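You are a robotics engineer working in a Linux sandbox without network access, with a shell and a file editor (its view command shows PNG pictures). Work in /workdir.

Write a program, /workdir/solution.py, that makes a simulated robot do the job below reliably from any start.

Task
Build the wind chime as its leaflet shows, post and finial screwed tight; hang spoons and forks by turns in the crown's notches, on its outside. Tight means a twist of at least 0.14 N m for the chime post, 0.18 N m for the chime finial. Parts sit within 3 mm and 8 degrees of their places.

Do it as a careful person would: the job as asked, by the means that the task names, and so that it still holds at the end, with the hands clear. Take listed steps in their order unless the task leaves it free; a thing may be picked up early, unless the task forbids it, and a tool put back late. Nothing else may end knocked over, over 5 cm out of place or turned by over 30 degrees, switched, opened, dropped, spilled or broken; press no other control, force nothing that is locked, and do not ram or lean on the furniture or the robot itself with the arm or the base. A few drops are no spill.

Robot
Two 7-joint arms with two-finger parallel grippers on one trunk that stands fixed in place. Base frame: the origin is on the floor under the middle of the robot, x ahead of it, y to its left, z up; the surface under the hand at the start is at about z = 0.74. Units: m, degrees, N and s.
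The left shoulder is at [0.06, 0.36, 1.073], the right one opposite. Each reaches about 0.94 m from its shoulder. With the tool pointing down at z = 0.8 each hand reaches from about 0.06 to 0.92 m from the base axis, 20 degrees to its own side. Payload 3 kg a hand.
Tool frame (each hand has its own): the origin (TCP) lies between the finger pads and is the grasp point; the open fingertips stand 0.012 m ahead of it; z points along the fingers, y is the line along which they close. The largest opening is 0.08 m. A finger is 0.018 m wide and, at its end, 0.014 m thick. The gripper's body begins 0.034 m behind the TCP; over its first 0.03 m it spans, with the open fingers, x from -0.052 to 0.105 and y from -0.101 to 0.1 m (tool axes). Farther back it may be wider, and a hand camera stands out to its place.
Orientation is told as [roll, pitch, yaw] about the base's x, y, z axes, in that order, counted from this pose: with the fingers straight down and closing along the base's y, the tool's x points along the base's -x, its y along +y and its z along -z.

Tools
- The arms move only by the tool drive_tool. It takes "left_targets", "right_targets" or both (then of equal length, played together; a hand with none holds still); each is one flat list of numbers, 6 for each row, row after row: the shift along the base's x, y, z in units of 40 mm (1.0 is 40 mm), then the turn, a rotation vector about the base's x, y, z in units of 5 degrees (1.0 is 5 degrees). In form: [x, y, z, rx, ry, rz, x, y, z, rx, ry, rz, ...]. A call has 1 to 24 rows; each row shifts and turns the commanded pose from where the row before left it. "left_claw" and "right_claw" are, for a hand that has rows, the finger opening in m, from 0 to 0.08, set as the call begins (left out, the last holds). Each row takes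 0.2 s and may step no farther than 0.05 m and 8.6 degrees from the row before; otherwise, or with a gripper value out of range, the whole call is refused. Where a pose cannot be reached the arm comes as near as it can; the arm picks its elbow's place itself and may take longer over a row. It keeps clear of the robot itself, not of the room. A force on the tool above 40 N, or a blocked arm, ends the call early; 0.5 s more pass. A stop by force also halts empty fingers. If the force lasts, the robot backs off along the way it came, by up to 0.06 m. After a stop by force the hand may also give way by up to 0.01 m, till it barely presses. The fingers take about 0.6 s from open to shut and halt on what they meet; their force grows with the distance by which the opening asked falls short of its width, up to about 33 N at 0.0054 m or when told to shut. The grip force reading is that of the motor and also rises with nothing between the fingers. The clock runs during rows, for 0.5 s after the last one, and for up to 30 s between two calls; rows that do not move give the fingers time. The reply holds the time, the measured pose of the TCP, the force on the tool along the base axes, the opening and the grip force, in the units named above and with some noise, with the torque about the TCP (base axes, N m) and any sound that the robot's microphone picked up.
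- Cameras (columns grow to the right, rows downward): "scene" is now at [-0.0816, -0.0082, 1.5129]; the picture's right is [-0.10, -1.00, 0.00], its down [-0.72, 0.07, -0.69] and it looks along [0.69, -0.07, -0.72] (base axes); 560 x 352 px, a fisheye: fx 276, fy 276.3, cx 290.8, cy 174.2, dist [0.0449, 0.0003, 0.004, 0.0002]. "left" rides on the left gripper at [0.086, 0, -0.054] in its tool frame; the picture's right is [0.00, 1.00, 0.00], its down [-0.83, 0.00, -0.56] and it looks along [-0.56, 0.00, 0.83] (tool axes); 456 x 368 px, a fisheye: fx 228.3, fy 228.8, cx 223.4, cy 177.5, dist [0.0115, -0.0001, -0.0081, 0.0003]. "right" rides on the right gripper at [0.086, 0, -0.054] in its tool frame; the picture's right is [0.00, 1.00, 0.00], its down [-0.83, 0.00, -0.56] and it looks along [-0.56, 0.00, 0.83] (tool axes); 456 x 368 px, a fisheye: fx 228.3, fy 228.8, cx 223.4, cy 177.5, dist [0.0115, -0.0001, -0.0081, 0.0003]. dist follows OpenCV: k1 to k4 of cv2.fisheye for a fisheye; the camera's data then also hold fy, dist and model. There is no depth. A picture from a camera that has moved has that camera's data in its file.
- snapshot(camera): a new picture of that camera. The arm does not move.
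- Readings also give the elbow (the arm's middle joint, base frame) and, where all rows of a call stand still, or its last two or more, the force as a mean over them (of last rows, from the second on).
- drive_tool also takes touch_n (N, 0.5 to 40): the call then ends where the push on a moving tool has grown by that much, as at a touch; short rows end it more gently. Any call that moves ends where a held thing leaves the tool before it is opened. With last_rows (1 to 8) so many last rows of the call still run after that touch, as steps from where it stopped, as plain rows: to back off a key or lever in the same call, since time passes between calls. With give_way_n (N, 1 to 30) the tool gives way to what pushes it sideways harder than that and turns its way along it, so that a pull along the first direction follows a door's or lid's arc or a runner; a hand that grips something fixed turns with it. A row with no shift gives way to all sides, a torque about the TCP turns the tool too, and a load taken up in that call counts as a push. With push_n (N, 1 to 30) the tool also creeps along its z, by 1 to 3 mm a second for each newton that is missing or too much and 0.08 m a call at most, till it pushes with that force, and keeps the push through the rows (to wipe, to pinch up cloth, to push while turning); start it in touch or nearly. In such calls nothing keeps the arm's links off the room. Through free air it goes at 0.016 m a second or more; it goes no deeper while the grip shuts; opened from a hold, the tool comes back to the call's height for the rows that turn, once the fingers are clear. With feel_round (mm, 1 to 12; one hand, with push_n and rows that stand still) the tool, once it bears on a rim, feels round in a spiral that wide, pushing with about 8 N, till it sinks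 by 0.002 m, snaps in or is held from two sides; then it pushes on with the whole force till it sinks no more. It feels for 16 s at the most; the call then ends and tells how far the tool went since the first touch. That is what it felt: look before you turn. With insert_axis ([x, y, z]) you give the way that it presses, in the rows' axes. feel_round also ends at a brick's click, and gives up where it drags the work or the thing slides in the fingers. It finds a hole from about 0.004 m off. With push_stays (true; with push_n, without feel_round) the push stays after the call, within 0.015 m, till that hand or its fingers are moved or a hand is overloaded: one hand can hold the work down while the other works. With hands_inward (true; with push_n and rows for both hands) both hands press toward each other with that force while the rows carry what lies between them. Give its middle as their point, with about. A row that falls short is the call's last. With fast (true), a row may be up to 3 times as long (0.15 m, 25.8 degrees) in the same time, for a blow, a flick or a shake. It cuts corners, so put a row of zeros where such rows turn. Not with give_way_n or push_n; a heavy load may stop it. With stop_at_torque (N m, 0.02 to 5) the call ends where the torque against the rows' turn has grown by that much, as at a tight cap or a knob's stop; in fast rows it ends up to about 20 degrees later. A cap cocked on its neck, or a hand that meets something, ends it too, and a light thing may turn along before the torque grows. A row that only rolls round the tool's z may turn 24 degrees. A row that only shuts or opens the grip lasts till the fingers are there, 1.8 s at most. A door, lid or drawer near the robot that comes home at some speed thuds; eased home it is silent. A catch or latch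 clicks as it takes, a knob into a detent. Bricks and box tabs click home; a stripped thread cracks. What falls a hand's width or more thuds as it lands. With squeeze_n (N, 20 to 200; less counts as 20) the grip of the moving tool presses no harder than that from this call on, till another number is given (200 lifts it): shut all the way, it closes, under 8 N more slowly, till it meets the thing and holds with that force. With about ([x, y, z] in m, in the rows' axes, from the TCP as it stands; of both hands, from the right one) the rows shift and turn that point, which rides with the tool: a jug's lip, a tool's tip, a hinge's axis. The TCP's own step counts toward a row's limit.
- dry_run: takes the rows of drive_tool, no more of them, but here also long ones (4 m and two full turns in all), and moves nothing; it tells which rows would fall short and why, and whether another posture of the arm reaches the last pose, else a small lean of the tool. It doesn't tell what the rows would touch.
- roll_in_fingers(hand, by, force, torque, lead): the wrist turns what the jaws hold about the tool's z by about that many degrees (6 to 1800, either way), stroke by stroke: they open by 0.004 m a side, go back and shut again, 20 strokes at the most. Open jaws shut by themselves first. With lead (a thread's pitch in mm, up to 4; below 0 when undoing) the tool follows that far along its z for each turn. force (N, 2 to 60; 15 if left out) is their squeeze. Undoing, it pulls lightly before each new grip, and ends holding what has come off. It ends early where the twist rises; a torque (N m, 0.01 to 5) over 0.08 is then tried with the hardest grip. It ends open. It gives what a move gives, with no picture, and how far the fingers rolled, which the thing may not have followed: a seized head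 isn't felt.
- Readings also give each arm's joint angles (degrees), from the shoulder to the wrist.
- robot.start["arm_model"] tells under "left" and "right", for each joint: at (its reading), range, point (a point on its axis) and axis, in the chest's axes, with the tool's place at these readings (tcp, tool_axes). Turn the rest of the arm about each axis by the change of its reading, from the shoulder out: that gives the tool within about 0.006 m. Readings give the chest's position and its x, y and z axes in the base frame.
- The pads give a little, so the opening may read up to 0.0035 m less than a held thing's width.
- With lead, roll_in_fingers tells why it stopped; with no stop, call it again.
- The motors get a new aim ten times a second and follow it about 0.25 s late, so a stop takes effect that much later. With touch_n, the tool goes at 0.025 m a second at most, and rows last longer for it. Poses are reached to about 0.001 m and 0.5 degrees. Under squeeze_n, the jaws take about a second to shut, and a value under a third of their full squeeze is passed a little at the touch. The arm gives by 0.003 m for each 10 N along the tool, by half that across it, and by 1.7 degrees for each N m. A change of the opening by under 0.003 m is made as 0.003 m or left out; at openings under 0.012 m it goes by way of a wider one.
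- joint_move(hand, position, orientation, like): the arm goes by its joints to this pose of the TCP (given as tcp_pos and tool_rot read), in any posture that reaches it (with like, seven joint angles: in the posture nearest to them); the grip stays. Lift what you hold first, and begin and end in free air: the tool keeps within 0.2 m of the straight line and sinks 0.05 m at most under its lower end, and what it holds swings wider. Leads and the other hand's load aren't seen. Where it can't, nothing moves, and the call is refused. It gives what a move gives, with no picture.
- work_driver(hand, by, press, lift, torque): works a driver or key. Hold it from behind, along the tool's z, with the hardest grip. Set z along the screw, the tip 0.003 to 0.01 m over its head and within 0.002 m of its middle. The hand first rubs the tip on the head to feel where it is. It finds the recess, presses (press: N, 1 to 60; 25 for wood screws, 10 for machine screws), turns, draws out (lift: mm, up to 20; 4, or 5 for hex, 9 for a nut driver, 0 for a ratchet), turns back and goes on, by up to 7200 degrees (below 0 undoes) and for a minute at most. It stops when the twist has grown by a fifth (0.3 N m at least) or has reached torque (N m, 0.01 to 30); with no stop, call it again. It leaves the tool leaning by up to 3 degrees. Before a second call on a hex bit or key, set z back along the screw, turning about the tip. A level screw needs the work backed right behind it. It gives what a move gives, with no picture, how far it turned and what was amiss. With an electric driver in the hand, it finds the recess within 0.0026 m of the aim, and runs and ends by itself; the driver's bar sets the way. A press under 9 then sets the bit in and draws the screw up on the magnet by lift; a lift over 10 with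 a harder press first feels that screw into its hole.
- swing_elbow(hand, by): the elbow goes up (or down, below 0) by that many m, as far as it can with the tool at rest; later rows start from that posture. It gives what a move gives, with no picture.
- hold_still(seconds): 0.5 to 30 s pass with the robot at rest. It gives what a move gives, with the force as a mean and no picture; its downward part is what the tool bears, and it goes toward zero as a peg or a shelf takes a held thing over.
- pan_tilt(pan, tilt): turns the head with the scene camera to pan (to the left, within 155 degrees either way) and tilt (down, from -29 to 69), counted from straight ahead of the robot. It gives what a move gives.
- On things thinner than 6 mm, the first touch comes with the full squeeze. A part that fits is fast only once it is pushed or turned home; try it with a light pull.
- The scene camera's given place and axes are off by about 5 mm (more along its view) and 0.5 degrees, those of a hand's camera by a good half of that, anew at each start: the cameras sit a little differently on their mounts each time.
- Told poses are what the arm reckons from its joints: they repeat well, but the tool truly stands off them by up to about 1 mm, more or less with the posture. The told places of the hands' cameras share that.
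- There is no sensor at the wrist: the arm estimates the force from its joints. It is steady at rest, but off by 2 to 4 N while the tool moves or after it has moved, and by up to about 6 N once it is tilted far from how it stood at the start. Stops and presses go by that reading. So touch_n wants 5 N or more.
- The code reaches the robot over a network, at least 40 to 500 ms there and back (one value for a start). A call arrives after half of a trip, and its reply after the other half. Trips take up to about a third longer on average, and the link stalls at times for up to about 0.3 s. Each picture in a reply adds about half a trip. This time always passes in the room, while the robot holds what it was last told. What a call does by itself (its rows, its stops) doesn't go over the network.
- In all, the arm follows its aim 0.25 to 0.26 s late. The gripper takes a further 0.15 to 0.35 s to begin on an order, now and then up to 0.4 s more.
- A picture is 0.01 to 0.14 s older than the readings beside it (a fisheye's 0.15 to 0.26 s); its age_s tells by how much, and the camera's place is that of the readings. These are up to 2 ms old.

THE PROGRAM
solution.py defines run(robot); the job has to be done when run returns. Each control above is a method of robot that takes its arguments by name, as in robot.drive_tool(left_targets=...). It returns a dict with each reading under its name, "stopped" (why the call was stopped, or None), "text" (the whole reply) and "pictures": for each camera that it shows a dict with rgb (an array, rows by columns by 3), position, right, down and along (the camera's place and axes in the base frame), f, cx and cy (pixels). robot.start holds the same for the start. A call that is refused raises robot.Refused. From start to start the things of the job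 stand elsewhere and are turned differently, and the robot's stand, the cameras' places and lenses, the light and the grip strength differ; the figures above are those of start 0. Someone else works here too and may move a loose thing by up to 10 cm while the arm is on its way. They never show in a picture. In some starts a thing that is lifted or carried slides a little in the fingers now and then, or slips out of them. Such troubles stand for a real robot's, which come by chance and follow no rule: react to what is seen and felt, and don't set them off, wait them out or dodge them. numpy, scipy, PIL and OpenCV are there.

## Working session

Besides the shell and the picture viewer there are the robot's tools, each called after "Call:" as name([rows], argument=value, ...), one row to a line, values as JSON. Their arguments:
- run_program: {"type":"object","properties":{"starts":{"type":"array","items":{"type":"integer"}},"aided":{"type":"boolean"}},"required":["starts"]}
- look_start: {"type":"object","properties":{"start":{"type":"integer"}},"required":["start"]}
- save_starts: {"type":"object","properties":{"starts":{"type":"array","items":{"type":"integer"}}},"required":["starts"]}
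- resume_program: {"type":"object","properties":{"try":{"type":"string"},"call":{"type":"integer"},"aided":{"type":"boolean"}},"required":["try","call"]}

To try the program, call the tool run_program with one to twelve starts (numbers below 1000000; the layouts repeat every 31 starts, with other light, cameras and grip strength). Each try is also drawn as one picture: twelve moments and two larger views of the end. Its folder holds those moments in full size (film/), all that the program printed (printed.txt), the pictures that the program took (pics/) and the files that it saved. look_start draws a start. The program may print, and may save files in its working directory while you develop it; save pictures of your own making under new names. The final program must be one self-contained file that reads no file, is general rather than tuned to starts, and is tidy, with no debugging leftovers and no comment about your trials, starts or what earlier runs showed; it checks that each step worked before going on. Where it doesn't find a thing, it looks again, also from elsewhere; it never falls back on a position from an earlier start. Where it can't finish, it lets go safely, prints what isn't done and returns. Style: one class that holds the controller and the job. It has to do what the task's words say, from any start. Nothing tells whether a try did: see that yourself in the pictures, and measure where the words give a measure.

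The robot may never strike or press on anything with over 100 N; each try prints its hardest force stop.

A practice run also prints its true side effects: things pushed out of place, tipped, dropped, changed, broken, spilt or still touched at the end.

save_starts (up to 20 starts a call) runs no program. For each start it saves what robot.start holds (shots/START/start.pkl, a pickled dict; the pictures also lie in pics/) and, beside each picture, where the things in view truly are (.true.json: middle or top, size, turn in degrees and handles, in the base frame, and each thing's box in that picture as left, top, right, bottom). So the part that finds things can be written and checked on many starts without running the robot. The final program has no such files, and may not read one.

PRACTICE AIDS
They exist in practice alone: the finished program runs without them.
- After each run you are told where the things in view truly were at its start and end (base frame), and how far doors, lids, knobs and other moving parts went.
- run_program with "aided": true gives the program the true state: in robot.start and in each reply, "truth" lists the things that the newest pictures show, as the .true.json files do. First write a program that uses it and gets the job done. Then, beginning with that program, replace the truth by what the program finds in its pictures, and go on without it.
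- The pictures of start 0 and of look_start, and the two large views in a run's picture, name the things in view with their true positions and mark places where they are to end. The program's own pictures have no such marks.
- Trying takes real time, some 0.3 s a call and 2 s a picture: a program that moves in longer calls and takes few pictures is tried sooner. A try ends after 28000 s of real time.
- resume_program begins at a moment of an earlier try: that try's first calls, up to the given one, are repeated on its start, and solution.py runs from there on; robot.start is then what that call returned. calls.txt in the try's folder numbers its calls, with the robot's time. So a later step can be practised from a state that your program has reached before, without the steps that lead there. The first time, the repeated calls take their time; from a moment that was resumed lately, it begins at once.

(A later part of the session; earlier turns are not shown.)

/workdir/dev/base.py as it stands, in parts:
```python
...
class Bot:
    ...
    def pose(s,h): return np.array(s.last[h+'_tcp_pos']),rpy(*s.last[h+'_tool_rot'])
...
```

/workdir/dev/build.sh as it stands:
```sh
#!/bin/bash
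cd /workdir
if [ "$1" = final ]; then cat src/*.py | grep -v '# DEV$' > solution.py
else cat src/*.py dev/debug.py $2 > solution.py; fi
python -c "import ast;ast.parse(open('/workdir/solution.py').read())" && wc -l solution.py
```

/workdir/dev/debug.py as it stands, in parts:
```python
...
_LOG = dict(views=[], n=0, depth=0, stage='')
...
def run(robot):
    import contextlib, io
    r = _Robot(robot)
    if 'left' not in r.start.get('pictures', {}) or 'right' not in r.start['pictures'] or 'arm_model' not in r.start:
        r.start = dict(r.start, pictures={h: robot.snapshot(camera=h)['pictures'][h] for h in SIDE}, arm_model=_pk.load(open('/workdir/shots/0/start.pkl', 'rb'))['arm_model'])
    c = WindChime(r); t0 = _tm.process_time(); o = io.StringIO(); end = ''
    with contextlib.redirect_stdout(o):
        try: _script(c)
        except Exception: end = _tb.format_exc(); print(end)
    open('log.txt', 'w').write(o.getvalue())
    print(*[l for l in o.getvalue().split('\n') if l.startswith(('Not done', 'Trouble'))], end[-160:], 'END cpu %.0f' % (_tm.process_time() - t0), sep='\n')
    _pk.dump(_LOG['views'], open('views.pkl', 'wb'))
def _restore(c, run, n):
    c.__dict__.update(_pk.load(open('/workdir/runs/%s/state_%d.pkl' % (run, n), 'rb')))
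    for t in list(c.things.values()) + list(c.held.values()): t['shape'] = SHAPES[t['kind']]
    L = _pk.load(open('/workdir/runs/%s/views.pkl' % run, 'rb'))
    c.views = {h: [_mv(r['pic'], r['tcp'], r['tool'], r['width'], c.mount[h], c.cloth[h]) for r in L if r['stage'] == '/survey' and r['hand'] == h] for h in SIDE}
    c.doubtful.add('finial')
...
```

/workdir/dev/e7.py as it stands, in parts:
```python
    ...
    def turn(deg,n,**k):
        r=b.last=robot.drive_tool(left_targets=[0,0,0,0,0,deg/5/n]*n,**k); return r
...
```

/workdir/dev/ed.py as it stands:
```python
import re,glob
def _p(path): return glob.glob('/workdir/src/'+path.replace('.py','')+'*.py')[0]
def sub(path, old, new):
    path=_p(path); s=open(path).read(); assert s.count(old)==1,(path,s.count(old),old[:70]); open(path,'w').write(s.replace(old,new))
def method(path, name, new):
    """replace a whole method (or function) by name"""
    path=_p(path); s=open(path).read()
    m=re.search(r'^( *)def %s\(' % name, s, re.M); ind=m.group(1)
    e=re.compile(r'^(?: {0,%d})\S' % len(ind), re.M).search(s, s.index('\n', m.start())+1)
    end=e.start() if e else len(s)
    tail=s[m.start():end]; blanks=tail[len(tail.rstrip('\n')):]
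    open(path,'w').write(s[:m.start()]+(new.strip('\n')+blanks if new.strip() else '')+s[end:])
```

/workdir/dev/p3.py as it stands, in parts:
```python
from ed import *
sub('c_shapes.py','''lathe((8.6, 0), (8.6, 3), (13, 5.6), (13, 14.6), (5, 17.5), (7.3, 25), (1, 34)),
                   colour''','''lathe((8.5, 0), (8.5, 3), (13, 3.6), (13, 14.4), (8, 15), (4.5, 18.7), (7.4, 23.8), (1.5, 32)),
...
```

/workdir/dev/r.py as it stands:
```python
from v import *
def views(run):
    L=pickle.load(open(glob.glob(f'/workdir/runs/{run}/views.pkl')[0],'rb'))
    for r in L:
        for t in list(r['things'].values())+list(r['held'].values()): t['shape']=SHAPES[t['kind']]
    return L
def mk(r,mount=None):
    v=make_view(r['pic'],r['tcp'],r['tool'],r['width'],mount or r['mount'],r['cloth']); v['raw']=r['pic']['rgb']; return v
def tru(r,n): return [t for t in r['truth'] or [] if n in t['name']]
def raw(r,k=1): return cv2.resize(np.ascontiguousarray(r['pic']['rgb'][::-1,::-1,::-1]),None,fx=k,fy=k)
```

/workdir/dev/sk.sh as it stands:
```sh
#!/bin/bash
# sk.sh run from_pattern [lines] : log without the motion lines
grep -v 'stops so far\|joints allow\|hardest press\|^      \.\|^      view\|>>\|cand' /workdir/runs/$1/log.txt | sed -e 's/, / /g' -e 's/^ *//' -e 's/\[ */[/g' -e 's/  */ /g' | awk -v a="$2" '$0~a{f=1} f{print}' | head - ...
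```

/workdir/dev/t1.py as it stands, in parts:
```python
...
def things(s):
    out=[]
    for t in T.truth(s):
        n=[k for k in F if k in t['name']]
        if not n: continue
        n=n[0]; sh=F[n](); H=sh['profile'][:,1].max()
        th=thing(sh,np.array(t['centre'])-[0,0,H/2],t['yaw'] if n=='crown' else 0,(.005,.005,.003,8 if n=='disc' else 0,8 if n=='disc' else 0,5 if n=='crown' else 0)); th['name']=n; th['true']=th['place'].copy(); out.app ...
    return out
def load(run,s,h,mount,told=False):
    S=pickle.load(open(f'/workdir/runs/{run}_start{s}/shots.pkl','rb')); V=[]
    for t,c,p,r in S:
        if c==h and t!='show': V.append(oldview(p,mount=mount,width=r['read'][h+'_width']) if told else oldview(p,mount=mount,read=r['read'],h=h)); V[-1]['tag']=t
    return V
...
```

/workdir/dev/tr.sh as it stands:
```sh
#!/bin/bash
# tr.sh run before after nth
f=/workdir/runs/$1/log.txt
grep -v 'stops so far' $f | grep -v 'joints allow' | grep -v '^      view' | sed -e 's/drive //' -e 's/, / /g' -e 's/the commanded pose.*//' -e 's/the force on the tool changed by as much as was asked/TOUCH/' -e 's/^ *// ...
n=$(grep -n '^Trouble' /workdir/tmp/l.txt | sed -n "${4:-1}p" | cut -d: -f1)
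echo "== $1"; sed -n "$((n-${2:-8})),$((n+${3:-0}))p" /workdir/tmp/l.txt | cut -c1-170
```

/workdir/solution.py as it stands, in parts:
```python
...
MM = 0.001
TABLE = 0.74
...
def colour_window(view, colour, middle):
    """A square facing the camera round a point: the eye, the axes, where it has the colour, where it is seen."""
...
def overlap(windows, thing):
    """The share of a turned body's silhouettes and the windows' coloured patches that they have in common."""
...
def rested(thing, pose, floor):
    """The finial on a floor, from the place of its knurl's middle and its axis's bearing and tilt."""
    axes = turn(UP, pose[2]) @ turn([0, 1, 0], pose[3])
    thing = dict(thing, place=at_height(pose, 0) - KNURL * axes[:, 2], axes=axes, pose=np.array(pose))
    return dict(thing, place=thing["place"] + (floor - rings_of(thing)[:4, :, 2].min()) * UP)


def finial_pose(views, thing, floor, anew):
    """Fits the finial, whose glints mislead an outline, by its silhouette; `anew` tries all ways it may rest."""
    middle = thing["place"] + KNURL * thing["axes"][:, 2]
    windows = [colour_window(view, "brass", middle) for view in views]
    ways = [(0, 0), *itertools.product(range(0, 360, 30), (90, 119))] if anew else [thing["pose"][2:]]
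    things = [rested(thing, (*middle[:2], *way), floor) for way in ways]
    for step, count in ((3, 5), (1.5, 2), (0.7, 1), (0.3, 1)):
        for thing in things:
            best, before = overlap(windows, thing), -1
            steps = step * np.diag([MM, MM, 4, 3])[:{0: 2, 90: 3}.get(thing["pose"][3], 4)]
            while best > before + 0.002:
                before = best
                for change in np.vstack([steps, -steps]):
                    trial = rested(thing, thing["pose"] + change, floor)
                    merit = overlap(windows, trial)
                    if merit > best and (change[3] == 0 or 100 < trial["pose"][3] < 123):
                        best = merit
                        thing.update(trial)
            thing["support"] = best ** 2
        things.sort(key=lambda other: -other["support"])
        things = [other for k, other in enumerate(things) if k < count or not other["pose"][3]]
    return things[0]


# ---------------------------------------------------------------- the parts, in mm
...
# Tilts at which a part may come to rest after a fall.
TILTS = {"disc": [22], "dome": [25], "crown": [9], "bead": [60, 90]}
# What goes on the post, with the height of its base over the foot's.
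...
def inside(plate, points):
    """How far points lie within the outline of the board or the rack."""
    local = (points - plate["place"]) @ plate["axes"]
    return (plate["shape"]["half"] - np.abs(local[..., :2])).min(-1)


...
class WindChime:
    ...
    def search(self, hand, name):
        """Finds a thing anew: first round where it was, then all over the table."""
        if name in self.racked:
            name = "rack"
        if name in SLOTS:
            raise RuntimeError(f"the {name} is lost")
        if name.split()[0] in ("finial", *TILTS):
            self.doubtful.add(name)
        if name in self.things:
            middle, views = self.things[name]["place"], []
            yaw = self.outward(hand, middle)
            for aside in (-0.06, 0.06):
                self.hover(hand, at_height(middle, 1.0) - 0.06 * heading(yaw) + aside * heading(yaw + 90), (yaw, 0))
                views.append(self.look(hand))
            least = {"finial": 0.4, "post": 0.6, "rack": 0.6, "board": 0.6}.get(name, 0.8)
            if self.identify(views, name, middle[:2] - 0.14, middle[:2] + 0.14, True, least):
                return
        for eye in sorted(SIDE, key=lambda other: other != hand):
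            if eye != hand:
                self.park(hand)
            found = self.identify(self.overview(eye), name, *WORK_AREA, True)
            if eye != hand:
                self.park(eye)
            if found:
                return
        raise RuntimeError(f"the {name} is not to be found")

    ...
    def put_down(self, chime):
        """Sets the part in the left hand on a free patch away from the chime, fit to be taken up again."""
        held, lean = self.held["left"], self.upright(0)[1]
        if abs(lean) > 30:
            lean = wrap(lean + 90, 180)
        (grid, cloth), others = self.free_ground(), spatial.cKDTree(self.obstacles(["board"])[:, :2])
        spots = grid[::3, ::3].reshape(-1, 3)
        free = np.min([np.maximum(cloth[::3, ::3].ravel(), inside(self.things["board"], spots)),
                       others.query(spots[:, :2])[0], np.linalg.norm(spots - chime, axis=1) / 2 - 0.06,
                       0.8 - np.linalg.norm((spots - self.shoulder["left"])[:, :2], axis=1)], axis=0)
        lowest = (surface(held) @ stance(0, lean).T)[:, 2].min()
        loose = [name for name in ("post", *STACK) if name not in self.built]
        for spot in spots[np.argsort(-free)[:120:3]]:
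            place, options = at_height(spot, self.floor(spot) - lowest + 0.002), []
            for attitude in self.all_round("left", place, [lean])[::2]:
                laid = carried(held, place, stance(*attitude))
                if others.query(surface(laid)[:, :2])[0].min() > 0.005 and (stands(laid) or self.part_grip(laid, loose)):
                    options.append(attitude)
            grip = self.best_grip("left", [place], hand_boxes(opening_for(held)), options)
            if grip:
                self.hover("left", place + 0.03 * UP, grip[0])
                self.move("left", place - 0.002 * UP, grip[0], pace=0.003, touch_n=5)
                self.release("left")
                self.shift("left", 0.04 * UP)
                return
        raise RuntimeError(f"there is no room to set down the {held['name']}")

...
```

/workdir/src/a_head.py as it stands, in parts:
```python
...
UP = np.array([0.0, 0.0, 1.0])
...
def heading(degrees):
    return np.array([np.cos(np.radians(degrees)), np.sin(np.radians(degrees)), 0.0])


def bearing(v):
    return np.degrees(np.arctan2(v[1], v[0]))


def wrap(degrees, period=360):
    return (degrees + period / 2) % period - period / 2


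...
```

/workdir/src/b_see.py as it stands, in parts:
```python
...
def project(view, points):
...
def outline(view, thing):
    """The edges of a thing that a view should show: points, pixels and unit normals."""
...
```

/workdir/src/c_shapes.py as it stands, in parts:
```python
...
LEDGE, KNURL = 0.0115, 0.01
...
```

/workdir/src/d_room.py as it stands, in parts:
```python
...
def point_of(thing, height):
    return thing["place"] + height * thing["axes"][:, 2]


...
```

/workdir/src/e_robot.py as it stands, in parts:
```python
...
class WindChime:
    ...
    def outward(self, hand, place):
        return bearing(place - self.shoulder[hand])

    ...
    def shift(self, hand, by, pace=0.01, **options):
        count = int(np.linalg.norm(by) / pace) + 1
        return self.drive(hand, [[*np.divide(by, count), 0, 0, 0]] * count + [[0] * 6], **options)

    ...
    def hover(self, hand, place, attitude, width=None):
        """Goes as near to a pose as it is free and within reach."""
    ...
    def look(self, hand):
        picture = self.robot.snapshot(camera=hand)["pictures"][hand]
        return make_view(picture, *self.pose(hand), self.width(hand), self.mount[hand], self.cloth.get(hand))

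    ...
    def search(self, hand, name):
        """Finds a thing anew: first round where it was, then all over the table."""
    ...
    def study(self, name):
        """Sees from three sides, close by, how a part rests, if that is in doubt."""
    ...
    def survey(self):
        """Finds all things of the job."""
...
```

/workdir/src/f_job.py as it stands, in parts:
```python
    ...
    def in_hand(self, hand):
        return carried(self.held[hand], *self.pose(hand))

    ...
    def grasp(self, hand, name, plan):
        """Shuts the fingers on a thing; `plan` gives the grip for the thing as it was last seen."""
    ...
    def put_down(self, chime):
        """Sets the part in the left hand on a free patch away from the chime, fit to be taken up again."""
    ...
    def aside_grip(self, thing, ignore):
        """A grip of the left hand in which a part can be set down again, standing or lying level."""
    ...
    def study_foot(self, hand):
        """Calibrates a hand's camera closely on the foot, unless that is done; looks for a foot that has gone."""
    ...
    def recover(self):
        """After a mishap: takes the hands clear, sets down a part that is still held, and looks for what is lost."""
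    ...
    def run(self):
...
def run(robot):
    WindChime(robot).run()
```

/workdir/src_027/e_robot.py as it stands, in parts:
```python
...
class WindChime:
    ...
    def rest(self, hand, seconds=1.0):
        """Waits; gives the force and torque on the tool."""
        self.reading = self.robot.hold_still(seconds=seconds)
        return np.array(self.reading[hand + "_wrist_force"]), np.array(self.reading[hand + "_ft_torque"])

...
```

```bash
cd /workdir && rm -f runs/01[689]*/views.pkl && python - <<'EOF'
s=open('dev/debug.py').read()
s=s.replace("    _pk.dump(_LOG['views'], open('views.pkl', 'wb'))","    for k in range(0, len(_LOG['views']), 50): _pk.dump(_LOG['views'][k:k + 50], open('views%02d.pkl' % (k // 50), 'wb'))")
s=s.replace("L = _pk.load(open('/workdir/runs/%s/views.pkl' % run, 'rb'))","L = sum((_pk.load(open(f, 'rb')) for f in sorted(__import__('glob').glob('/workdir/runs/%s/views*.pkl' % run))), [])")
open('dev/debug.py','w').write(s)
s=open('dev/r.py').read()
s=s.replace("L=pickle.load(open(glob.glob(f'/workdir/runs/{run}/views.pkl')[0],'rb'))","L=sum((pickle.load(open(f,'rb')) for f in sorted(glob.glob(f'/workdir/runs/{run}/views*.pkl'))),[])")
open('dev/r.py','w').write(s)
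EOF
cat > dev/x2.py <<'EOF'
def _script(c):
    c.survey(); c.study_foot('left')
    foot = c.things['foot']['place']
    for k, target in enumerate((94, 106, 90, 106, 98, 106, 86, 106, 94)):
        c.study('finial'); t = c.things['finial']; tilt = np.degrees(np.arccos(t['axes'][2, 2]))
        print('RESULT', k, round(tilt))
        if tilt < 45: break
        if k < 2:
            _LOG['stage'] = '/side'
            mid = point_of(t, KNURL); out = c.outward('left', mid); yaw = out + wrap(bearing(t['axes'][:, 2]) + 90 - out, 180)
            try: c.hover('left', mid + 0.04 * UP - 0.02 * heading(yaw), (yaw, 24), 0.08); c.look('left')
            except RuntimeError as e: print(e)
            _LOG['stage'] = ''
        try:
            c.grasp('left', 'finial', lambda thing: c.aside_grip(thing, ['finial']))
            c.shift('left', 0.03 * UP); _LOG['stage'] = '/inhand'; c.look('left'); _LOG['stage'] = ''
            h = c.in_hand('left'); tcp, tool = c.pose('left'); est = np.degrees(np.arccos(h['axes'][2, 2]))
            true = 112 if est > 100 else 90
            R = turn(heading(bearing(h['axes'][:, 2]) + 90), (true - est) + (90 - target)); mid = point_of(h, KNURL)
            c.held['left'].update(axes=tool.T @ R @ h['axes'], place=(mid + R @ (h['place'] - mid) - tcp) @ tool)
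            print('RESULT lay', round(est), 'at', target)
            c.put_down(foot)
        except RuntimeError as e:
            print('RESULT', e); c.recover()
    c.study('finial'); print('RESULT end', round(np.degrees(np.arccos(c.things['finial']['axes'][2, 2]))))
EOF
dev/build.sh dev dev/x2.py
```

```text
1881 solution.py
```

Call:
run_program(starts=[41,42,43,39], aided=true)

```text
start 41: the program ran to its end; ended at 475 s after 286 calls; force stops 0; side effects: none; picture: runs/035_start41/film.png
truly, at the start (base frame, m): chime foot middle [0.761, -0.163, 0.757], turned -170.0 degrees; clapper disc middle [0.66, 0.146, 0.756], turned -139.0 degrees; copper tube middle [0.825, 0.165, 0.783], turned -90.0 degrees; chime bead middle [0.768, 0.165, 0.758], turned -90.0 degrees; copper crown middle [0.85, 0.04, 0.757], turned -90.0 degrees; chime bead middle [0.738, 0.245, 0.75], turned -52.0 degrees; chime dome middle [0.72, 0.015, 0.761], turned -90.0 degrees; chime spoon middle [0.748, -0.343, 0.831], turned -117.0 degrees; chime fork middle [0.806, -0.405, 0.831], turned -117.0 degrees; chime spoon middle [0.723, -0.391, 0.831], turned -117.0 degrees; chime fork middle [0.781, -0.453, 0.831], turned -117.0 degrees; chime spoon middle [0.698, -0.439, 0.831], turned -117.0 degrees; chime fork middle [0.756, -0.501, 0.831], turned -117.0 degrees; chime spoon middle [0.673, -0.487, 0.831], turned -117.0 degrees; chime fork middle [0.731, -0.549, 0.831], turned -117.0 degrees; chime post middle [0.895, 0.165, 0.864], turned -90.0 degrees
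truly, at the end (base frame, m): chime foot middle [0.761, -0.163, 0.757], turned -170.0 degrees; clapper disc middle [0.66, 0.146, 0.756], turned -139.0 degrees; copper tube middle [0.825, 0.165, 0.783], turned -90.0 degrees; chime bead middle [0.768, 0.165, 0.758], turned -90.0 degrees; copper crown middle [0.85, 0.04, 0.757], turned -90.0 degrees; chime bead middle [0.738, 0.245, 0.75], turned -52.0 degrees; chime dome middle [0.72, 0.015, 0.761], turned -90.0 degrees; chime spoon middle [0.748, -0.343, 0.831], turned -117.0 degrees; chime fork middle [0.806, -0.405, 0.831], turned -117.0 degrees; chime spoon middle [0.723, -0.391, 0.831], turned -117.0 degrees; chime fork middle [0.781, -0.453, 0.831], turned -117.0 degrees; chime spoon middle [0.698, -0.439, 0.831], turned -117.0 degrees; chime fork middle [0.756, -0.501, 0.831], turned -117.0 degrees; chime spoon middle [0.673, -0.487, 0.831], turned -117.0 degrees; chime fork middle [0.731, -0.549, 0.831], turned -117.0 degrees; chime post middle [0.895, 0.165, 0.864], turned -90.0 degrees

END cpu 22

start 42: the program ran to its end; ended at 161 s after 92 calls; force stops 0; side effects: none; picture: runs/035_start42/film.png
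truly, at the start (base frame, m): chime foot middle [0.725, -0.126, 0.757], turned 35.0 degrees; clapper disc middle [0.697, 0.261, 0.755], turned 91.0 degrees; copper tube middle [0.775, 0.215, 0.783], turned -90.0 degrees; chime bead middle [0.664, 0.131, 0.758], turned 113.0 degrees; copper crown middle [0.8, 0.09, 0.757], turned -90.0 degrees; chime bead middle [0.658, 0.175, 0.758], turned -154.0 degrees; chime dome middle [0.67, 0.065, 0.761], turned -90.0 degrees; chime spoon middle [0.628, -0.285, 0.831], turned -86.0 degrees; chime fork middle [0.71, -0.308, 0.831], turned -86.0 degrees; chime spoon middle [0.632, -0.339, 0.831], turned -86.0 degrees; chime fork middle [0.714, -0.362, 0.831], turned -86.0 degrees; chime spoon middle [0.635, -0.393, 0.831], turned -86.0 degrees; chime fork middle [0.717, -0.416, 0.831], turned -86.0 degrees; chime spoon middle [0.639, -0.447, 0.831], turned -86.0 degrees; chime fork middle [0.721, -0.47, 0.831], turned -86.0 degrees; chime post middle [0.845, 0.215, 0.864], turned -90.0 degrees
truly, at the end (base frame, m): chime foot middle [0.725, -0.126, 0.757], turned 35.0 degrees; clapper disc middle [0.697, 0.261, 0.755], turned 91.0 degrees; copper tube middle [0.775, 0.215, 0.783], turned -90.0 degrees; chime bead middle [0.664, 0.131, 0.758], turned 113.0 degrees; copper crown middle [0.8, 0.09, 0.757], turned -90.0 degrees; chime bead middle [0.658, 0.175, 0.758], turned -154.0 degrees; chime dome middle [0.67, 0.065, 0.761], turned -90.0 degrees; chime spoon middle [0.628, -0.285, 0.831], turned -86.0 degrees; chime fork middle [0.71, -0.308, 0.831], turned -86.0 degrees; chime spoon middle [0.632, -0.339, 0.831], turned -86.0 degrees; chime fork middle [0.714, -0.362, 0.831], turned -86.0 degrees; chime spoon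 middle [0.635, -0.393, 0.831], turned -86.0 degrees; chime fork middle [0.717, -0.416, 0.831], turned -86.0 degrees; chime spoon middle [0.639, -0.447, 0.831], turned -86.0 degrees; chime fork middle [0.721, -0.47, 0.831], turned -86.0 degrees; chime post middle [0.845, 0.215, 0.864], turned -90.0 degrees

END cpu 18

start 43: the program ran to its end; ended at 160 s after 92 calls; force stops 0; side effects: none; picture: runs/035_start43/film.png
truly, at the start (base frame, m): chime foot middle [0.705, 0.035, 0.757], turned -13.0 degrees; clapper disc middle [0.597, 0.433, 0.753], turned -5.0 degrees; copper tube middle [0.775, 0.365, 0.783], turned -90.0 degrees; chime bead middle [0.691, 0.45, 0.75], turned 49.0 degrees; copper crown middle [0.8, 0.24, 0.757], turned -90.0 degrees; chime bead middle [0.567, 0.207, 0.75], turned -154.0 degrees; chime dome middle [0.642, 0.231, 0.761], turned 79.0 degrees; chime spoon middle [0.592, -0.148, 0.831], turned -66.0 degrees; chime fork middle [0.677, -0.14, 0.831], turned -66.0 degrees; chime spoon middle [0.615, -0.197, 0.831], turned -66.0 degrees; chime fork middle [0.699, -0.189, 0.831], turned -66.0 degrees; chime spoon middle [0.637, -0.246, 0.831], turned -66.0 degrees; chime fork middle [0.721, -0.239, 0.831], turned -66.0 degrees; chime spoon middle [0.659, -0.295, 0.831], turned -66.0 degrees; chime fork middle [0.744, -0.288, 0.831], turned -66.0 degrees; chime post middle [0.845, 0.365, 0.864], turned -90.0 degrees
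truly, at the end (base frame, m): chime foot middle [0.705, 0.035, 0.757], turned -13.0 degrees; clapper disc middle [0.597, 0.433, 0.753], turned -5.0 degrees; chime bead middle [0.691, 0.45, 0.75], turned 49.0 degrees; copper crown middle [0.8, 0.24, 0.757], turned -90.0 degrees; chime bead middle [0.567, 0.207, 0.75], turned -154.0 degrees; chime dome middle [0.642, 0.231, 0.761], turned 79.0 degrees; chime spoon middle [0.592, -0.148, 0.831], turned -66.0 degrees; chime fork middle [0.677, -0.14, 0.831], turned -66.0 degrees; chime spoon middle [0.615, -0.197, 0.831], turned -66.0 degrees; chime fork middle [0.699, -0.189, 0.831], turned -66.0 degrees; chime spoon middle [0.637, -0.246, 0.831], turned -66.0 degrees; chime fork middle [0.721, -0.239, 0.831], turned -66.0 degrees; chime spoon middle [0.659, -0.295, 0.831], turned -66.0 degrees; chime fork middle [0.744, -0.288, 0.831], turned -66.0 degrees; chime post middle [0.845, 0.365, 0.864], turned -90.0 degrees; chime finial middle [0.573, 0.104, 0.757], turned -130.0 degrees

END cpu 18

start 39: the program ran to its end; ended at 552 s after 338 calls; force stops 0; side effects: none; picture: runs/035_start39/film.png
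truly, at the start (base frame, m): chime foot middle [0.771, -0.024, 0.757], turned -60.0 degrees; clapper disc middle [0.592, 0.292, 0.756], turned 14.0 degrees; copper tube middle [0.775, 0.315, 0.783], turned -90.0 degrees; chime bead middle [0.688, 0.401, 0.75], turned 133.0 degrees; copper crown middle [0.8, 0.19, 0.757], turned -90.0 degrees; chime bead middle [0.618, 0.428, 0.75], turned 60.0 degrees; chime dome middle [0.67, 0.165, 0.761], turned -90.0 degrees; chime spoon middle [0.733, -0.225, 0.831], turned -109.0 degrees; chime fork middle [0.799, -0.277, 0.831], turned -109.0 degrees; chime spoon middle [0.715, -0.276, 0.831], turned -109.0 degrees; chime fork middle [0.782, -0.328, 0.831], turned -109.0 degrees; chime spoon middle [0.698, -0.327, 0.831], turned -109.0 degrees; chime fork middle [0.764, -0.379, 0.831], turned -109.0 degrees; chime spoon middle [0.68, -0.378, 0.831], turned -109.0 degrees; chime fork middle [0.746, -0.43, 0.831], turned -109.0 degrees; chime post middle [0.845, 0.315, 0.864], turned -90.0 degrees
truly, at the end (base frame, m): chime foot middle [0.771, -0.024, 0.757], turned -60.0 degrees; clapper disc middle [0.592, 0.292, 0.756], turned 14.0 degrees; copper tube middle [0.775, 0.315, 0.783], turned -90.0 degrees; chime bead middle [0.688, 0.401, 0.75], turned 133.0 degrees; copper crown middle [0.8, 0.19, 0.757], turned -90.0 degrees; chime bead middle [0.618, 0.428, 0.75], turned 60.0 degrees; chime dome middle [0.67, 0.165, 0.761], turned -90.0 degrees; chime spoon middle [0.733, -0.225, 0.831], turned -109.0 degrees; chime fork middle [0.799, -0.277, 0.831], turned -109.0 degrees; chime spoon middle [0.715, -0.276, 0.831], turned -109.0 degrees; chime fork middle [0.782, -0.328, 0.831], turned -109.0 degrees; chime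 spoon middle [0.698, -0.327, 0.831], turned -109.0 degrees; chime fork middle [0.764, -0.379, 0.831], turned -109.0 degrees; chime spoon middle [0.68, -0.378, 0.831], turned -109.0 degrees; chime fork middle [0.746, -0.43, 0.831], turned -109.0 degrees; chime post middle [0.845, 0.315, 0.864], turned -90.0 degrees

END cpu 23
```

```bash
cd /workdir; for s in 41 42 43 39; do echo -n "$s: "; grep RESULT runs/035_start$s/log.txt | sed 's/RESULT //' | tr '\n' ';'; echo; done; cd dev; cat > t61.py <<'EOF'
from r import *
tiles=[]
for run in('035_start41','035_start39'):
    L=views(run)
    for r in L:
        for t in tru(r,'finial'): print(run,r['stage'],t)
    for r in [q for q in L if q['stage']=='/side'][:2]:
        v=mk(r); t=r['things']['finial']; k=7; half=230
        im=cv2.resize(np.ascontiguousarray(r['pic']['rgb'][:,:,::-1]),None,fx=k,fy=k,interpolation=cv2.INTER_CUBIC)
        for p in outline(v,t)[1]: cv2.circle(im,tuple(np.int32((p+.5)*k)),1,(0,0,255),-1)
        c=np.int32(project(v,point_of(t,.015))*k); im=cv2.copyMakeBorder(im,half,half,half,half,0)
        tiles.append(im[c[1]:c[1]+2*half,c[0]:c[0]+2*half][::-1,::-1])
cv2.imwrite('../tmp/a.png',np.hstack(tiles))
EOF
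python t61.py | head -5 | cut -c1-220
```

```text
41: 0 121;lay 123 at 94;1 101;lay 102 at 106;2 122;lay 123 at 90;3 90;lay 90 at 106;4 123;lay 123 at 98;5 123;lay 123 at 106;6 123;lay 123 at 86;7 101;lay 100 at 106;8 121;lay 123 at 94;end 90;
42: 0 90;lay 90 at 94;the finial slipped out of the fingers;1 0;end 0;
43: 0 119;the finial slipped out of the fingers;1 0;end 0;
39: 0 90;lay 90 at 94;1 90;lay 90 at 106;2 119;lay 123 at 90;3 90;lay 90 at 106;4 119;lay 122 at 98;the finial slipped out of the fingers;5 118;lay 120 at 106;6 121;lay 120 at 86;7 90;lay 90 at 106;8 119;lay 123 at 94;end 118;
035_start39 /study_foot left {'name': 'chime finial', 'centre': [0.644, 0.099, 0.754], 'size': [0.026, 0.026, 0.032], 'yaw': -69.0, 'tilt': 84, 'foot_top_z': [0.74, 0.769]}
035_start39 /study_foot left {'name': 'chime finial', 'centre': [0.644, 0.099, 0.754], 'size': [0.026, 0.026, 0.032], 'yaw': -69.0, 'tilt': 84, 'foot_top_z': [0.74, 0.769]}
035_start39 /study_foot left {'name': 'chime finial', 'centre': [0.644, 0.099, 0.754], 'size': [0.026, 0.026, 0.032], 'yaw': -69.0, 'tilt': 84, 'foot_top_z': [0.74, 0.769]}
035_start39 /study_foot left {'name': 'chime finial', 'centre': [0.644, 0.099, 0.754], 'size': [0.026, 0.026, 0.032], 'yaw': -69.0, 'tilt': 84, 'foot_top_z': [0.74, 0.769]}
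035_start39 /study finial {'name': 'chime finial', 'centre': [0.644, 0.099, 0.754], 'size': [0.026, 0.026, 0.032], 'yaw': -69.0, 'tilt': 84, 'foot_top_z': [0.74, 0.769]}
```

View /workdir/tmp/a.png

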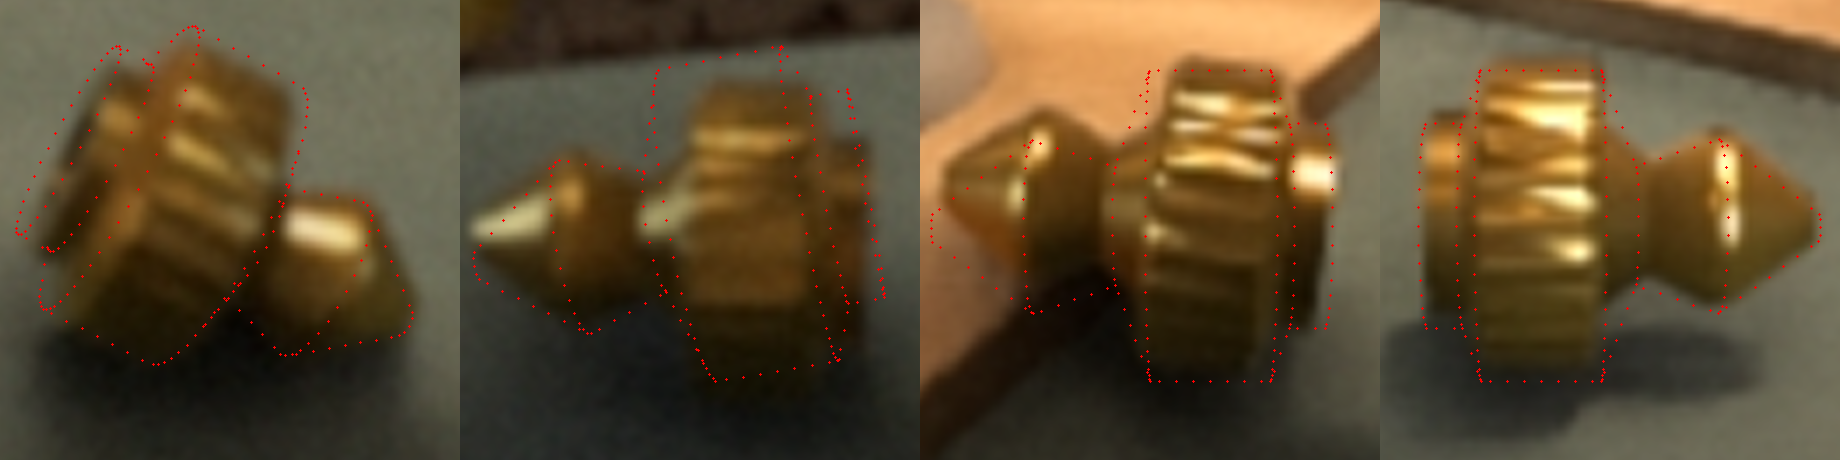

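```bash
cd /workdir/dev; cat > t62.py <<'EOF'
from r import *
for run in('035_start41','035_start39','035_start42','035_start43'):
    L=views(run); last=None
    for i,r in enumerate(L):
        for t in tru(r,'finial'):
            s=(t['centre'],t['tilt'],t['yaw'],t['foot_top_z'])
            if s!=last: print(run[-2:],i,r['stage'][-22:],*s)
            last=s
EOF
python t62.py | cut -c1-120; dev=..; grep -B12 "RESULT the finial slipped" ../runs/035_start4[23]/log.txt | grep -E "close|drive" | sed 's/.*log.txt-//; s/, / /g' | cut -c1-130 | head -14
```

```text
39 10 /study_foot left [0.644, 0.099, 0.754] 84 -69.0 [0.74, 0.769]
39 21 /inhand [0.644, 0.099, 0.784] 84 -62.0 [0.769, 0.799]
39 28 l/close_in left finial [0.775, 0.425, 0.753] 90 -57.0 [0.74, 0.766]
39 42 l/close_in left finial [0.779, 0.424, 0.753] 90 -35.0 [0.735, 0.771]
39 58 l/close_in left finial [0.777, 0.426, 0.751] 118 -71.0 [0.727, 0.774]
39 65 l/close_in left finial [0.775, 0.426, 0.751] 118 -73.0 [0.727, 0.774]
43 10 /study_foot left [0.611, 0.13, 0.751] 118 8.0 [0.729, 0.772]
43 23 /study finial [0.573, 0.104, 0.757] 38 -130.0 [0.734, 0.781]
  close finial [ 0.6019 -0.0952  0.7526] [-0.407  0.914  0.   ] 0.56
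      .71 drive l t124 [0.5975 -0.0847 0.7543] [0.0 0.0 -66.4] F [0.7 0.1 -0.4] Tz 0.06 w 0.0419 0.1 q 20 55 23 87 -28 43 -11
      .72 drive l t125 [0.5972 -0.0858 0.7541] [0.0 0.0 -66.4] F [1.3 0.9 -0.5] Tz -0.03 w 0.0419 0.1 q 20 56 23 87 -28 44 -11
      .73 drive l t126 [0.5973 -0.0851 0.7542] [0.0 -0.1 -66.4] F [1.0 0.0 -0.6] Tz -0.01 w 0.0419 0.1 q 20 55 23 87 -28 43 -11
      .74 drive l t128 [0.5974 -0.0852 0.7542] [0.0 0.0 -66.4] F [1.1 -0.1 -0.8] Tz -0.03 w 0.025 41.8 q 20 55 23 87 -28 43 -11
      .75 drive l t130 [0.5971 -0.0851 0.784] [0.0 0.0 -66.3] F [-1.6 0.2 -0.9] Tz -0.13 w 0.025 42.1 q 20 52 24 88 -27 45 -12
      .77 drive l t132 [0.5971 -0.0854 0.891] [0.1 -0.1 -66.3] F [-0.9 0.5 0.3] Tz -0.22 w 0.0 32.5 q 17 41 28 90 -22 54 -14
      .69 drive l t123 [0.6071 0.1268 0.7919] [-0.1 0.0 -141.1] F [-0.8 1.4 -2.5] Tz -0.19 w 0.042 0.1 q 19 34 4 116 -4 30 -115
  close finial [0.6004 0.1216 0.7584] [ 0.682  0.518 -0.517] 0.57
      .71 drive l t125 [0.6079 0.1274 0.7614] [-0.1 0.0 -141.1] F [-0.3 1.7 -1.7] Tz -0.15 w 0.042 0.1 q 19 38 4 115 -5 27 -115
  close finial [0.6004 0.1216 0.7584] [ 0.682  0.518 -0.517] 0.61
      .73 drive l t126 [0.6079 0.1275 0.7627] [-0.1 0.0 -141.1] F [-0.2 1.8 -1.8] Tz -0.13 w 0.042 0.1 q 19 38 4 115 -5 28 -115
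      .74 drive l t127 [0.608 0.1277 0.7622] [-0.1 0.0 -141.1] F [-0.4 2.1 -1.5] Tz -0.25 w 0.042 0.0 q 20 38 3 115 -4 27 -116
      .75 drive l t128 [0.6078 0.1275 0.7621] [-0.1 0.0 -141.1] F [-0.4 1.9 -1.5] Tz -0.24 w 0.042 0.0 q 20 38 3 115 -4 27 -116
```

```bash
cd /workdir/dev; cat > t63.py <<'EOF'
import re,glob,numpy as np
# every finial pick: tilt, width, grip, outcome
R=[]
for f in sorted(glob.glob('/workdir/runs/0[23][0-9]*/log.txt')):
    if int(f[14:17])<27: continue
    L=open(f).read().split('\n'); z=None; cur=None
    for l in L:
        m=re.match(r'\s+close finial \[.*?\] \[(.*?)\]',l)
        if m: z=np.degrees(np.arccos(float(m.group(1).split()[2])))
        elif re.match(r'\s+close ',l): z=None
        m=re.search(r'drive l t(\d+) .* w ([\d.]+) ([\d.]+) q',l)
        if m and z is not None and cur is None and float(m.group(3))>15 and .022<float(m.group(2))<.028: cur=[f[14:-8],round(z),float(m.group(2)),float(m.group(3)),int(m.group(1))]; z=None
        if m: t=int(m.group(1))
        if cur and 'release left' in l: R.append(cur+['ok',t-cur[4]]); cur=None
        if cur and 'finial slipped' in l: R.append(cur+['S',t-cur[4]]); cur=None
print(len(R),sum(r[5]=='S' for r in R))
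for r in R:
    if r[5]=='S': print(r[0],r[1:4],r[6],end=' | ')
print()
for lo,hi in((15,25),(25,30),(30,35),(35,40),(40,50)):
    print(lo,hi,[(k,sum(r[5]=='S' for r in R if lo<=r[3]<hi and a<=r[1]<b),sum(1 for r in R if lo<=r[3]<hi and a<=r[1]<b)) for k,a,b in((0,0,45),(90,45,100),(118,100,130))])
EOF
python t63.py; cat > t64.py <<'EOF'
from r import *
tiles=[]
for run,sel in(('035_start42',0),('035_start43',0),('035_start39',0),('035_start41',0)):
    L=views(run)
    C=[i for i,q in enumerate(L) if 'close_in' in q['stage'].split('/')[-1]]
    r=L[C[2]]
    for r in [r]+[q for q in L if q['stage']=='/inhand'][:1]:
        v=mk(r); k=3; half=120
        im=cv2.resize(np.ascontiguousarray(r['pic']['rgb'][:,:,::-1]),None,fx=k,fy=k,interpolation=cv2.INTER_CUBIC)
        c=np.int32(project(v,r['tcp'])*k); cv2.circle(im,tuple(c),2,(0,0,255),-1); im=cv2.copyMakeBorder(im,half,half,half*2,half*2,0)
        tiles.append(im[c[1]:c[1]+2*half,c[0]:c[0]+4*half][::-1,::-1])
tiles+= [tiles[0]*0]*(-len(tiles)%4)
cv2.imwrite('../tmp/a.png',np.vstack([np.hstack(tiles[i:i+4]) for i in range(0,len(tiles),4)]))
EOF
python t64.py
```

```text
135 15
027_start11 [90, 0.0253, 20.7] 3 | 027_start12 [113, 0.0248, 41.0] 3 | 027_start12 [113, 0.0249, 41.0] 4 | 027_start2 [90, 0.0252, 23.7] 5 | 027_start8 [90, 0.0249, 32.3] 4 | 030_start23 [0, 0.025, 36.3] 9 | 031_start1 [90, 0.0252, 37.4] 33 | 034_start36 [118, 0.0252, 31.8] 3 | 034_start42 [90, 0.025, 41.7] 3 | 034_start42 [121, 0.025, 41.3] 18 | 034_start42 [121, 0.025, 42.2] 2 | 034_start42 [122, 0.0246, 41.9] 1 | 035_start39 [122, 0.0251, 34.3] 12 | 035_start42 [90, 0.025, 41.8] 4 | 035_start43 [121, 0.0249, 28.9] 2 | 
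15 25 [(0, 0, 3), (90, 2, 15), (118, 0, 4)]
25 30 [(0, 0, 3), (90, 0, 5), (118, 1, 24)]
30 35 [(0, 0, 4), (90, 1, 16), (118, 2, 18)]
35 40 [(0, 1, 9), (90, 1, 5), (118, 0, 5)]
40 50 [(0, 0, 2), (90, 2, 6), (118, 5, 16)]
```

View /workdir/tmp/a.png

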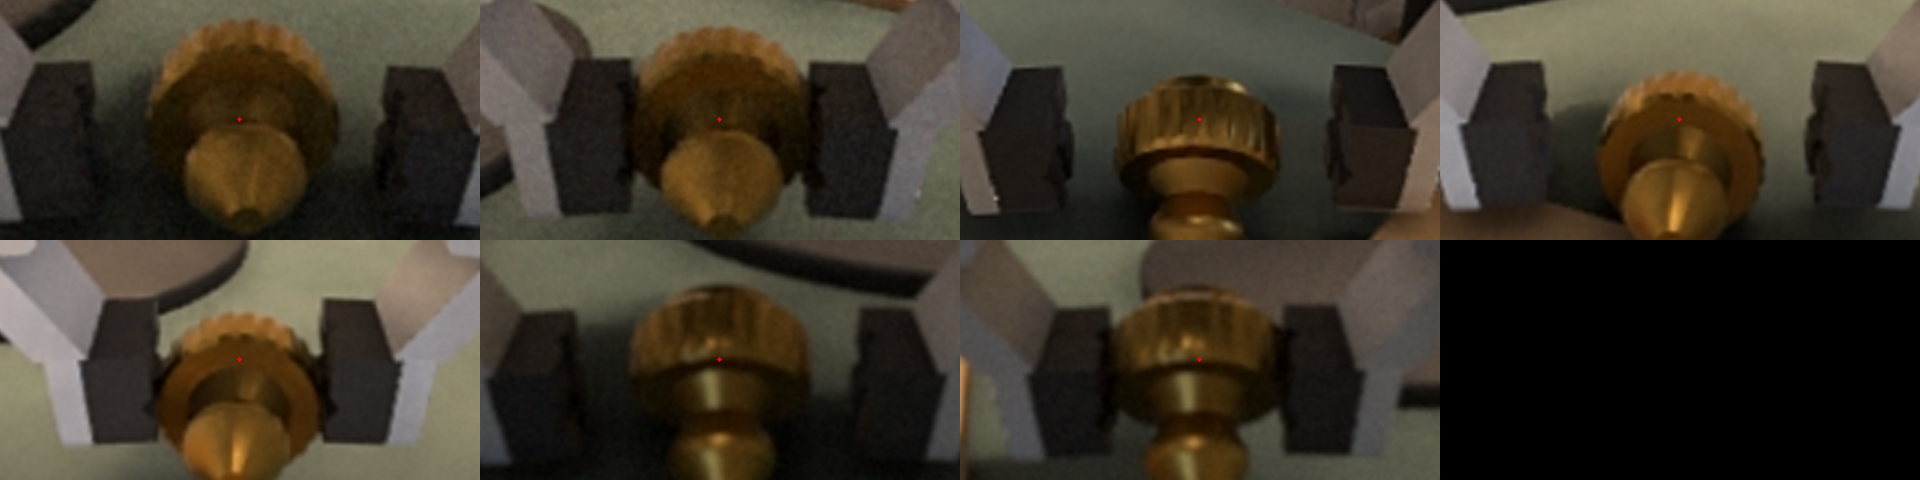

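```bash
cd /workdir/dev; python - <<'EOF'
from ed import *
method('b_see','finial_pose','''
def finial_pose(views, thing, floor, anew):
    """Fits the finial, whose glints mislead an outline, by its silhouette; `anew` tries all ways it may rest."""
    middle = thing["place"] + KNURL * thing["axes"][:, 2]
    windows = [colour_window(view, "brass", middle) for view in views]
    ways = [(0, 0), *itertools.product(range(0, 360, 30), TILTS["finial"])] if anew else [thing["pose"][2:]]
    things = [rested(thing, (*middle[:2], *way), floor) for way in ways]
    for step, count in ((3, 6), (1.5, 3), (0.7, 2), (0.3, 1)):
        for thing in things:
            best, before = overlap(windows, thing), -1
            steps = step * np.diag([MM, MM, 4, 0])[:3 if thing["pose"][3] else 2]
            while best > before + 0.002:
                before = best
                for change in np.vstack([steps, -steps]):
                    trial = rested(thing, thing["pose"] + change, floor)
                    merit = overlap(windows, trial)
                    if merit > best:
                        best = merit
                        thing.update(trial)
            thing["support"] = best ** 2
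        things.sort(key=lambda other: -other["support"])
        things = [other for k, other in enumerate(things) if k < count or not other["pose"][3]]
    return things[0]
''')
sub('c_shapes','"bead": [60, 90]}','"bead": [60, 90], "finial": [38, 90, 118]}')
sub('e_robot','in ("finial", *TILTS):','in TILTS:')
sub('f_job','''            lean = wrap(lean + 90, 180)
''','''            lean = max(lean - np.sign(lean) * (94 if held["kind"] == "finial" else 90), -46)
''')
sub('f_job','place - 0.002 * UP, grip[0], pace=0.003','place - 0.004 * UP, grip[0], pace=0.003')
EOF
cd ..; dev/build.sh dev >/dev/null; cd dev; cat > t65.py <<'EOF'
from r import *
import solution as S
for run in('035_start41','035_start39','035_start42','035_start43'):
    L=views(run); out=[]
    for i,r in enumerate(L):
        if r['stage'].endswith('study finial') and L[i-1]['stage']!=r['stage']:
            V=[mk(q) for q in L[i:i+3]]; t=r['things']['finial']; b=r['things']['board']
            mid=point_of(t,KNURL); fl=np.unique([TABLE+.008*(inside(b,mid+.006*heading(a))>-.001) for a in range(0,360,45)])
            sc={}
            for T in (38,90,118):
                S.TILTS['finial']=[T]
                for f in fl:
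                    p=finial_pose(V,t,f,True); k=int(p['pose'][3]); sc[k]=max(sc.get(k,0),p['support'])
            o=sorted(sc,key=lambda k:-sc[k]); out.append('%d(%.2f %s)'%(o[0],sc[o[0]],'%d:%.2f'%(o[1],sc[o[1]]) if len(o)>1 else ''))
    print(run[-2:],*out)
EOF
python t65.py
```

```text
41 118(0.63 ) 90(0.60 ) 118(0.63 ) 90(0.62 ) 118(0.61 ) 118(0.63 ) 118(0.62 ) 90(0.63 ) 118(0.62 ) 90(0.63 )
39 90(0.71 ) 90(0.69 ) 118(0.61 ) 90(0.71 ) 118(0.64 ) 118(0.68 ) 118(0.63 ) 90(0.65 ) 118(0.56 ) 118(0.66 )
42 90(0.72 ) 38(0.72 )
43 118(0.68 ) 38(0.72 )
```

```bash
cd /workdir; dev/sk.sh 034_start33 "stack_part disc" 24 | grep -E "close|held|tip|peck 0 " | head -12; grep -E "^  peck" runs/034_start33/log.txt | sed -n '4,8p;36,41p' | cut -c1-90; dev/tr.sh 034_start34 4 0 1; dev/tr.sh 034_start34 9 0 2 | grep -E "hook|hung|held"; dev/tr.sh 034_start39 7 0 6
```

```text
#217 close_in left disc .
close disc [0.6531 0.3019 0.7482] [-0. 0.003 1. ] 0.68
close disc [0.6531 0.3018 0.7481] [-0.002 0.003 1. ] 0.62
close disc [0.653 0.302 0.7482] [-0.003 0.005 1. ] 0.6
#228 check_held left
held [-0.1 -0.1 -0.1] [-0.5 0.4 0. ] 0.56
#229 sight_tip -32.2 0.255 0.06
tip [0.6419 -0.0102 0.7384] 0.63
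#234 check_held left 0.0015
held [0. -0. -0.] [-0. 0.3 0. ] 0.6
peck 0 [0. 0.] [-0. -0.2 -6. ] [0.4 -0.3 -0.5] False
  peck 0.0115 [1. 0.] [  0.3   0.1 -12.4] [0.5, 0.4, -1.7] True
  peck 0.0115 [0.5 0.9] [  0.4   0.4 -12.4] [0.7, 0.9, -1.9] True
  peck 0.0115 [ 0.5 -0.9] [  0.3  -0.7 -12.2] [-1.9, 3.5, 0.6] True
  peck 0.0115 [-0.5  0.9] [  0.1   1.1 -12.2] [-0.2, 0.8, 0.7] True
  peck 0.0115 [-0.5 -0.9] [ -0.3  -0.7 -12.3] [0.8, 1.3, -0.8] True
  peck 0.0115 [ 1.5 -2.6] [  1.3  -0.8 -11.9] [-1.8, 4.6, -0.7] True
  peck 0.0115 [-1.5  2.6] [ -0.7   0.8 -11.7] [0.9, -2.5, -2.1] True
  peck 0.0115 [-1.5 -2.6] [ -1.1  -0.6 -11.4] [4.0, 1.6, -0.9] True
  peck 0.0115 [-3.  0.] [ -1.6  -0.1 -10.7] [4.1, -1.8, -2.0] True
  peck 0 [0. 0.] [-0.1  0.9 -6.6] [-0.4, 0.1, -1.1] False
  peck 0.0115 [0. 0.] [  0.2   0.2 -12.3] [0.6, -0.4, -0.6] True
== 034_start34
#590 straddle 0.26
.591 l t1056 [0.6041 -0.1022 1.0448] [-0.5 -44.5 -87.3] F [-1.4 0.2 -1.3] Tz 0.08 w 0.0449 0.1 q 152 -57 -103 105 -34 31 -36
.592 l t1058 [0.6065 -0.1233 1.0449] [-0.1 -19.7 -62.4] F [0.6 0.6 2.0] Tz 0.15 w 0.0449 0.0 q 164 -67 -92 90 -71 69 11
>> 592 left hand out of reach approached as far as the arm can: row 7 (row 7: joint 1 at its end (1 is at the shoulder); short by 0.004 m and 6.0 degrees)
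Trouble: the left arm fell short
hook [ 0.0469 -0.1588  0.1087]
hung [-0.      0.1405  4.3772] [-0.0073  0.0031  1.    ] 0.66
== 034_start39
.932 l t1551 [0.6755 0.2698 0.7621] [0.3 0.1 -24.1] F [-0.2 1.8 -0.2] Tz 0.13 w 0.0418 0.0 q 26 43 -18 108 22 32 -30
.933 l t1553 [0.6755 0.2698 0.7622] [0.3 0.1 -24.1] F [-0.3 1.8 -0.1] Tz 0.17 w 0.0251 33.7 q 26 43 -18 108 22 32 -30
.934 l t1555 [0.6752 0.2695 0.792] [0.3 0.1 -24.1] F [-0.9 0.1 -0.5] Tz 0.08 w 0.0251 33.9 q 27 39 -19 110 21 35 -29
#934 put_down [0.6076 -0.0028 0.7401]
.935 l t1557 [0.6843 0.2723 0.7936] [-0.3 31.2 -17.8] F [0.1 0.7 -0.6] Tz 0.29 w 0.0251 33.4 q 25 58 -22 72 14 84 -16
.936 l t1560 [0.6844 0.2714 0.7632] [0.2 31.4 -18.1] F [-0.9 0.4 0.2] Tz 0.21 w 0.0251 34.3 q 24 61 -22 71 14 82 -16
>> 936 stopped in row 12 (left hand): the force on the tool passed its limit at 40 N (the readings are from after the stop); 
Trouble: the left hand met something
```

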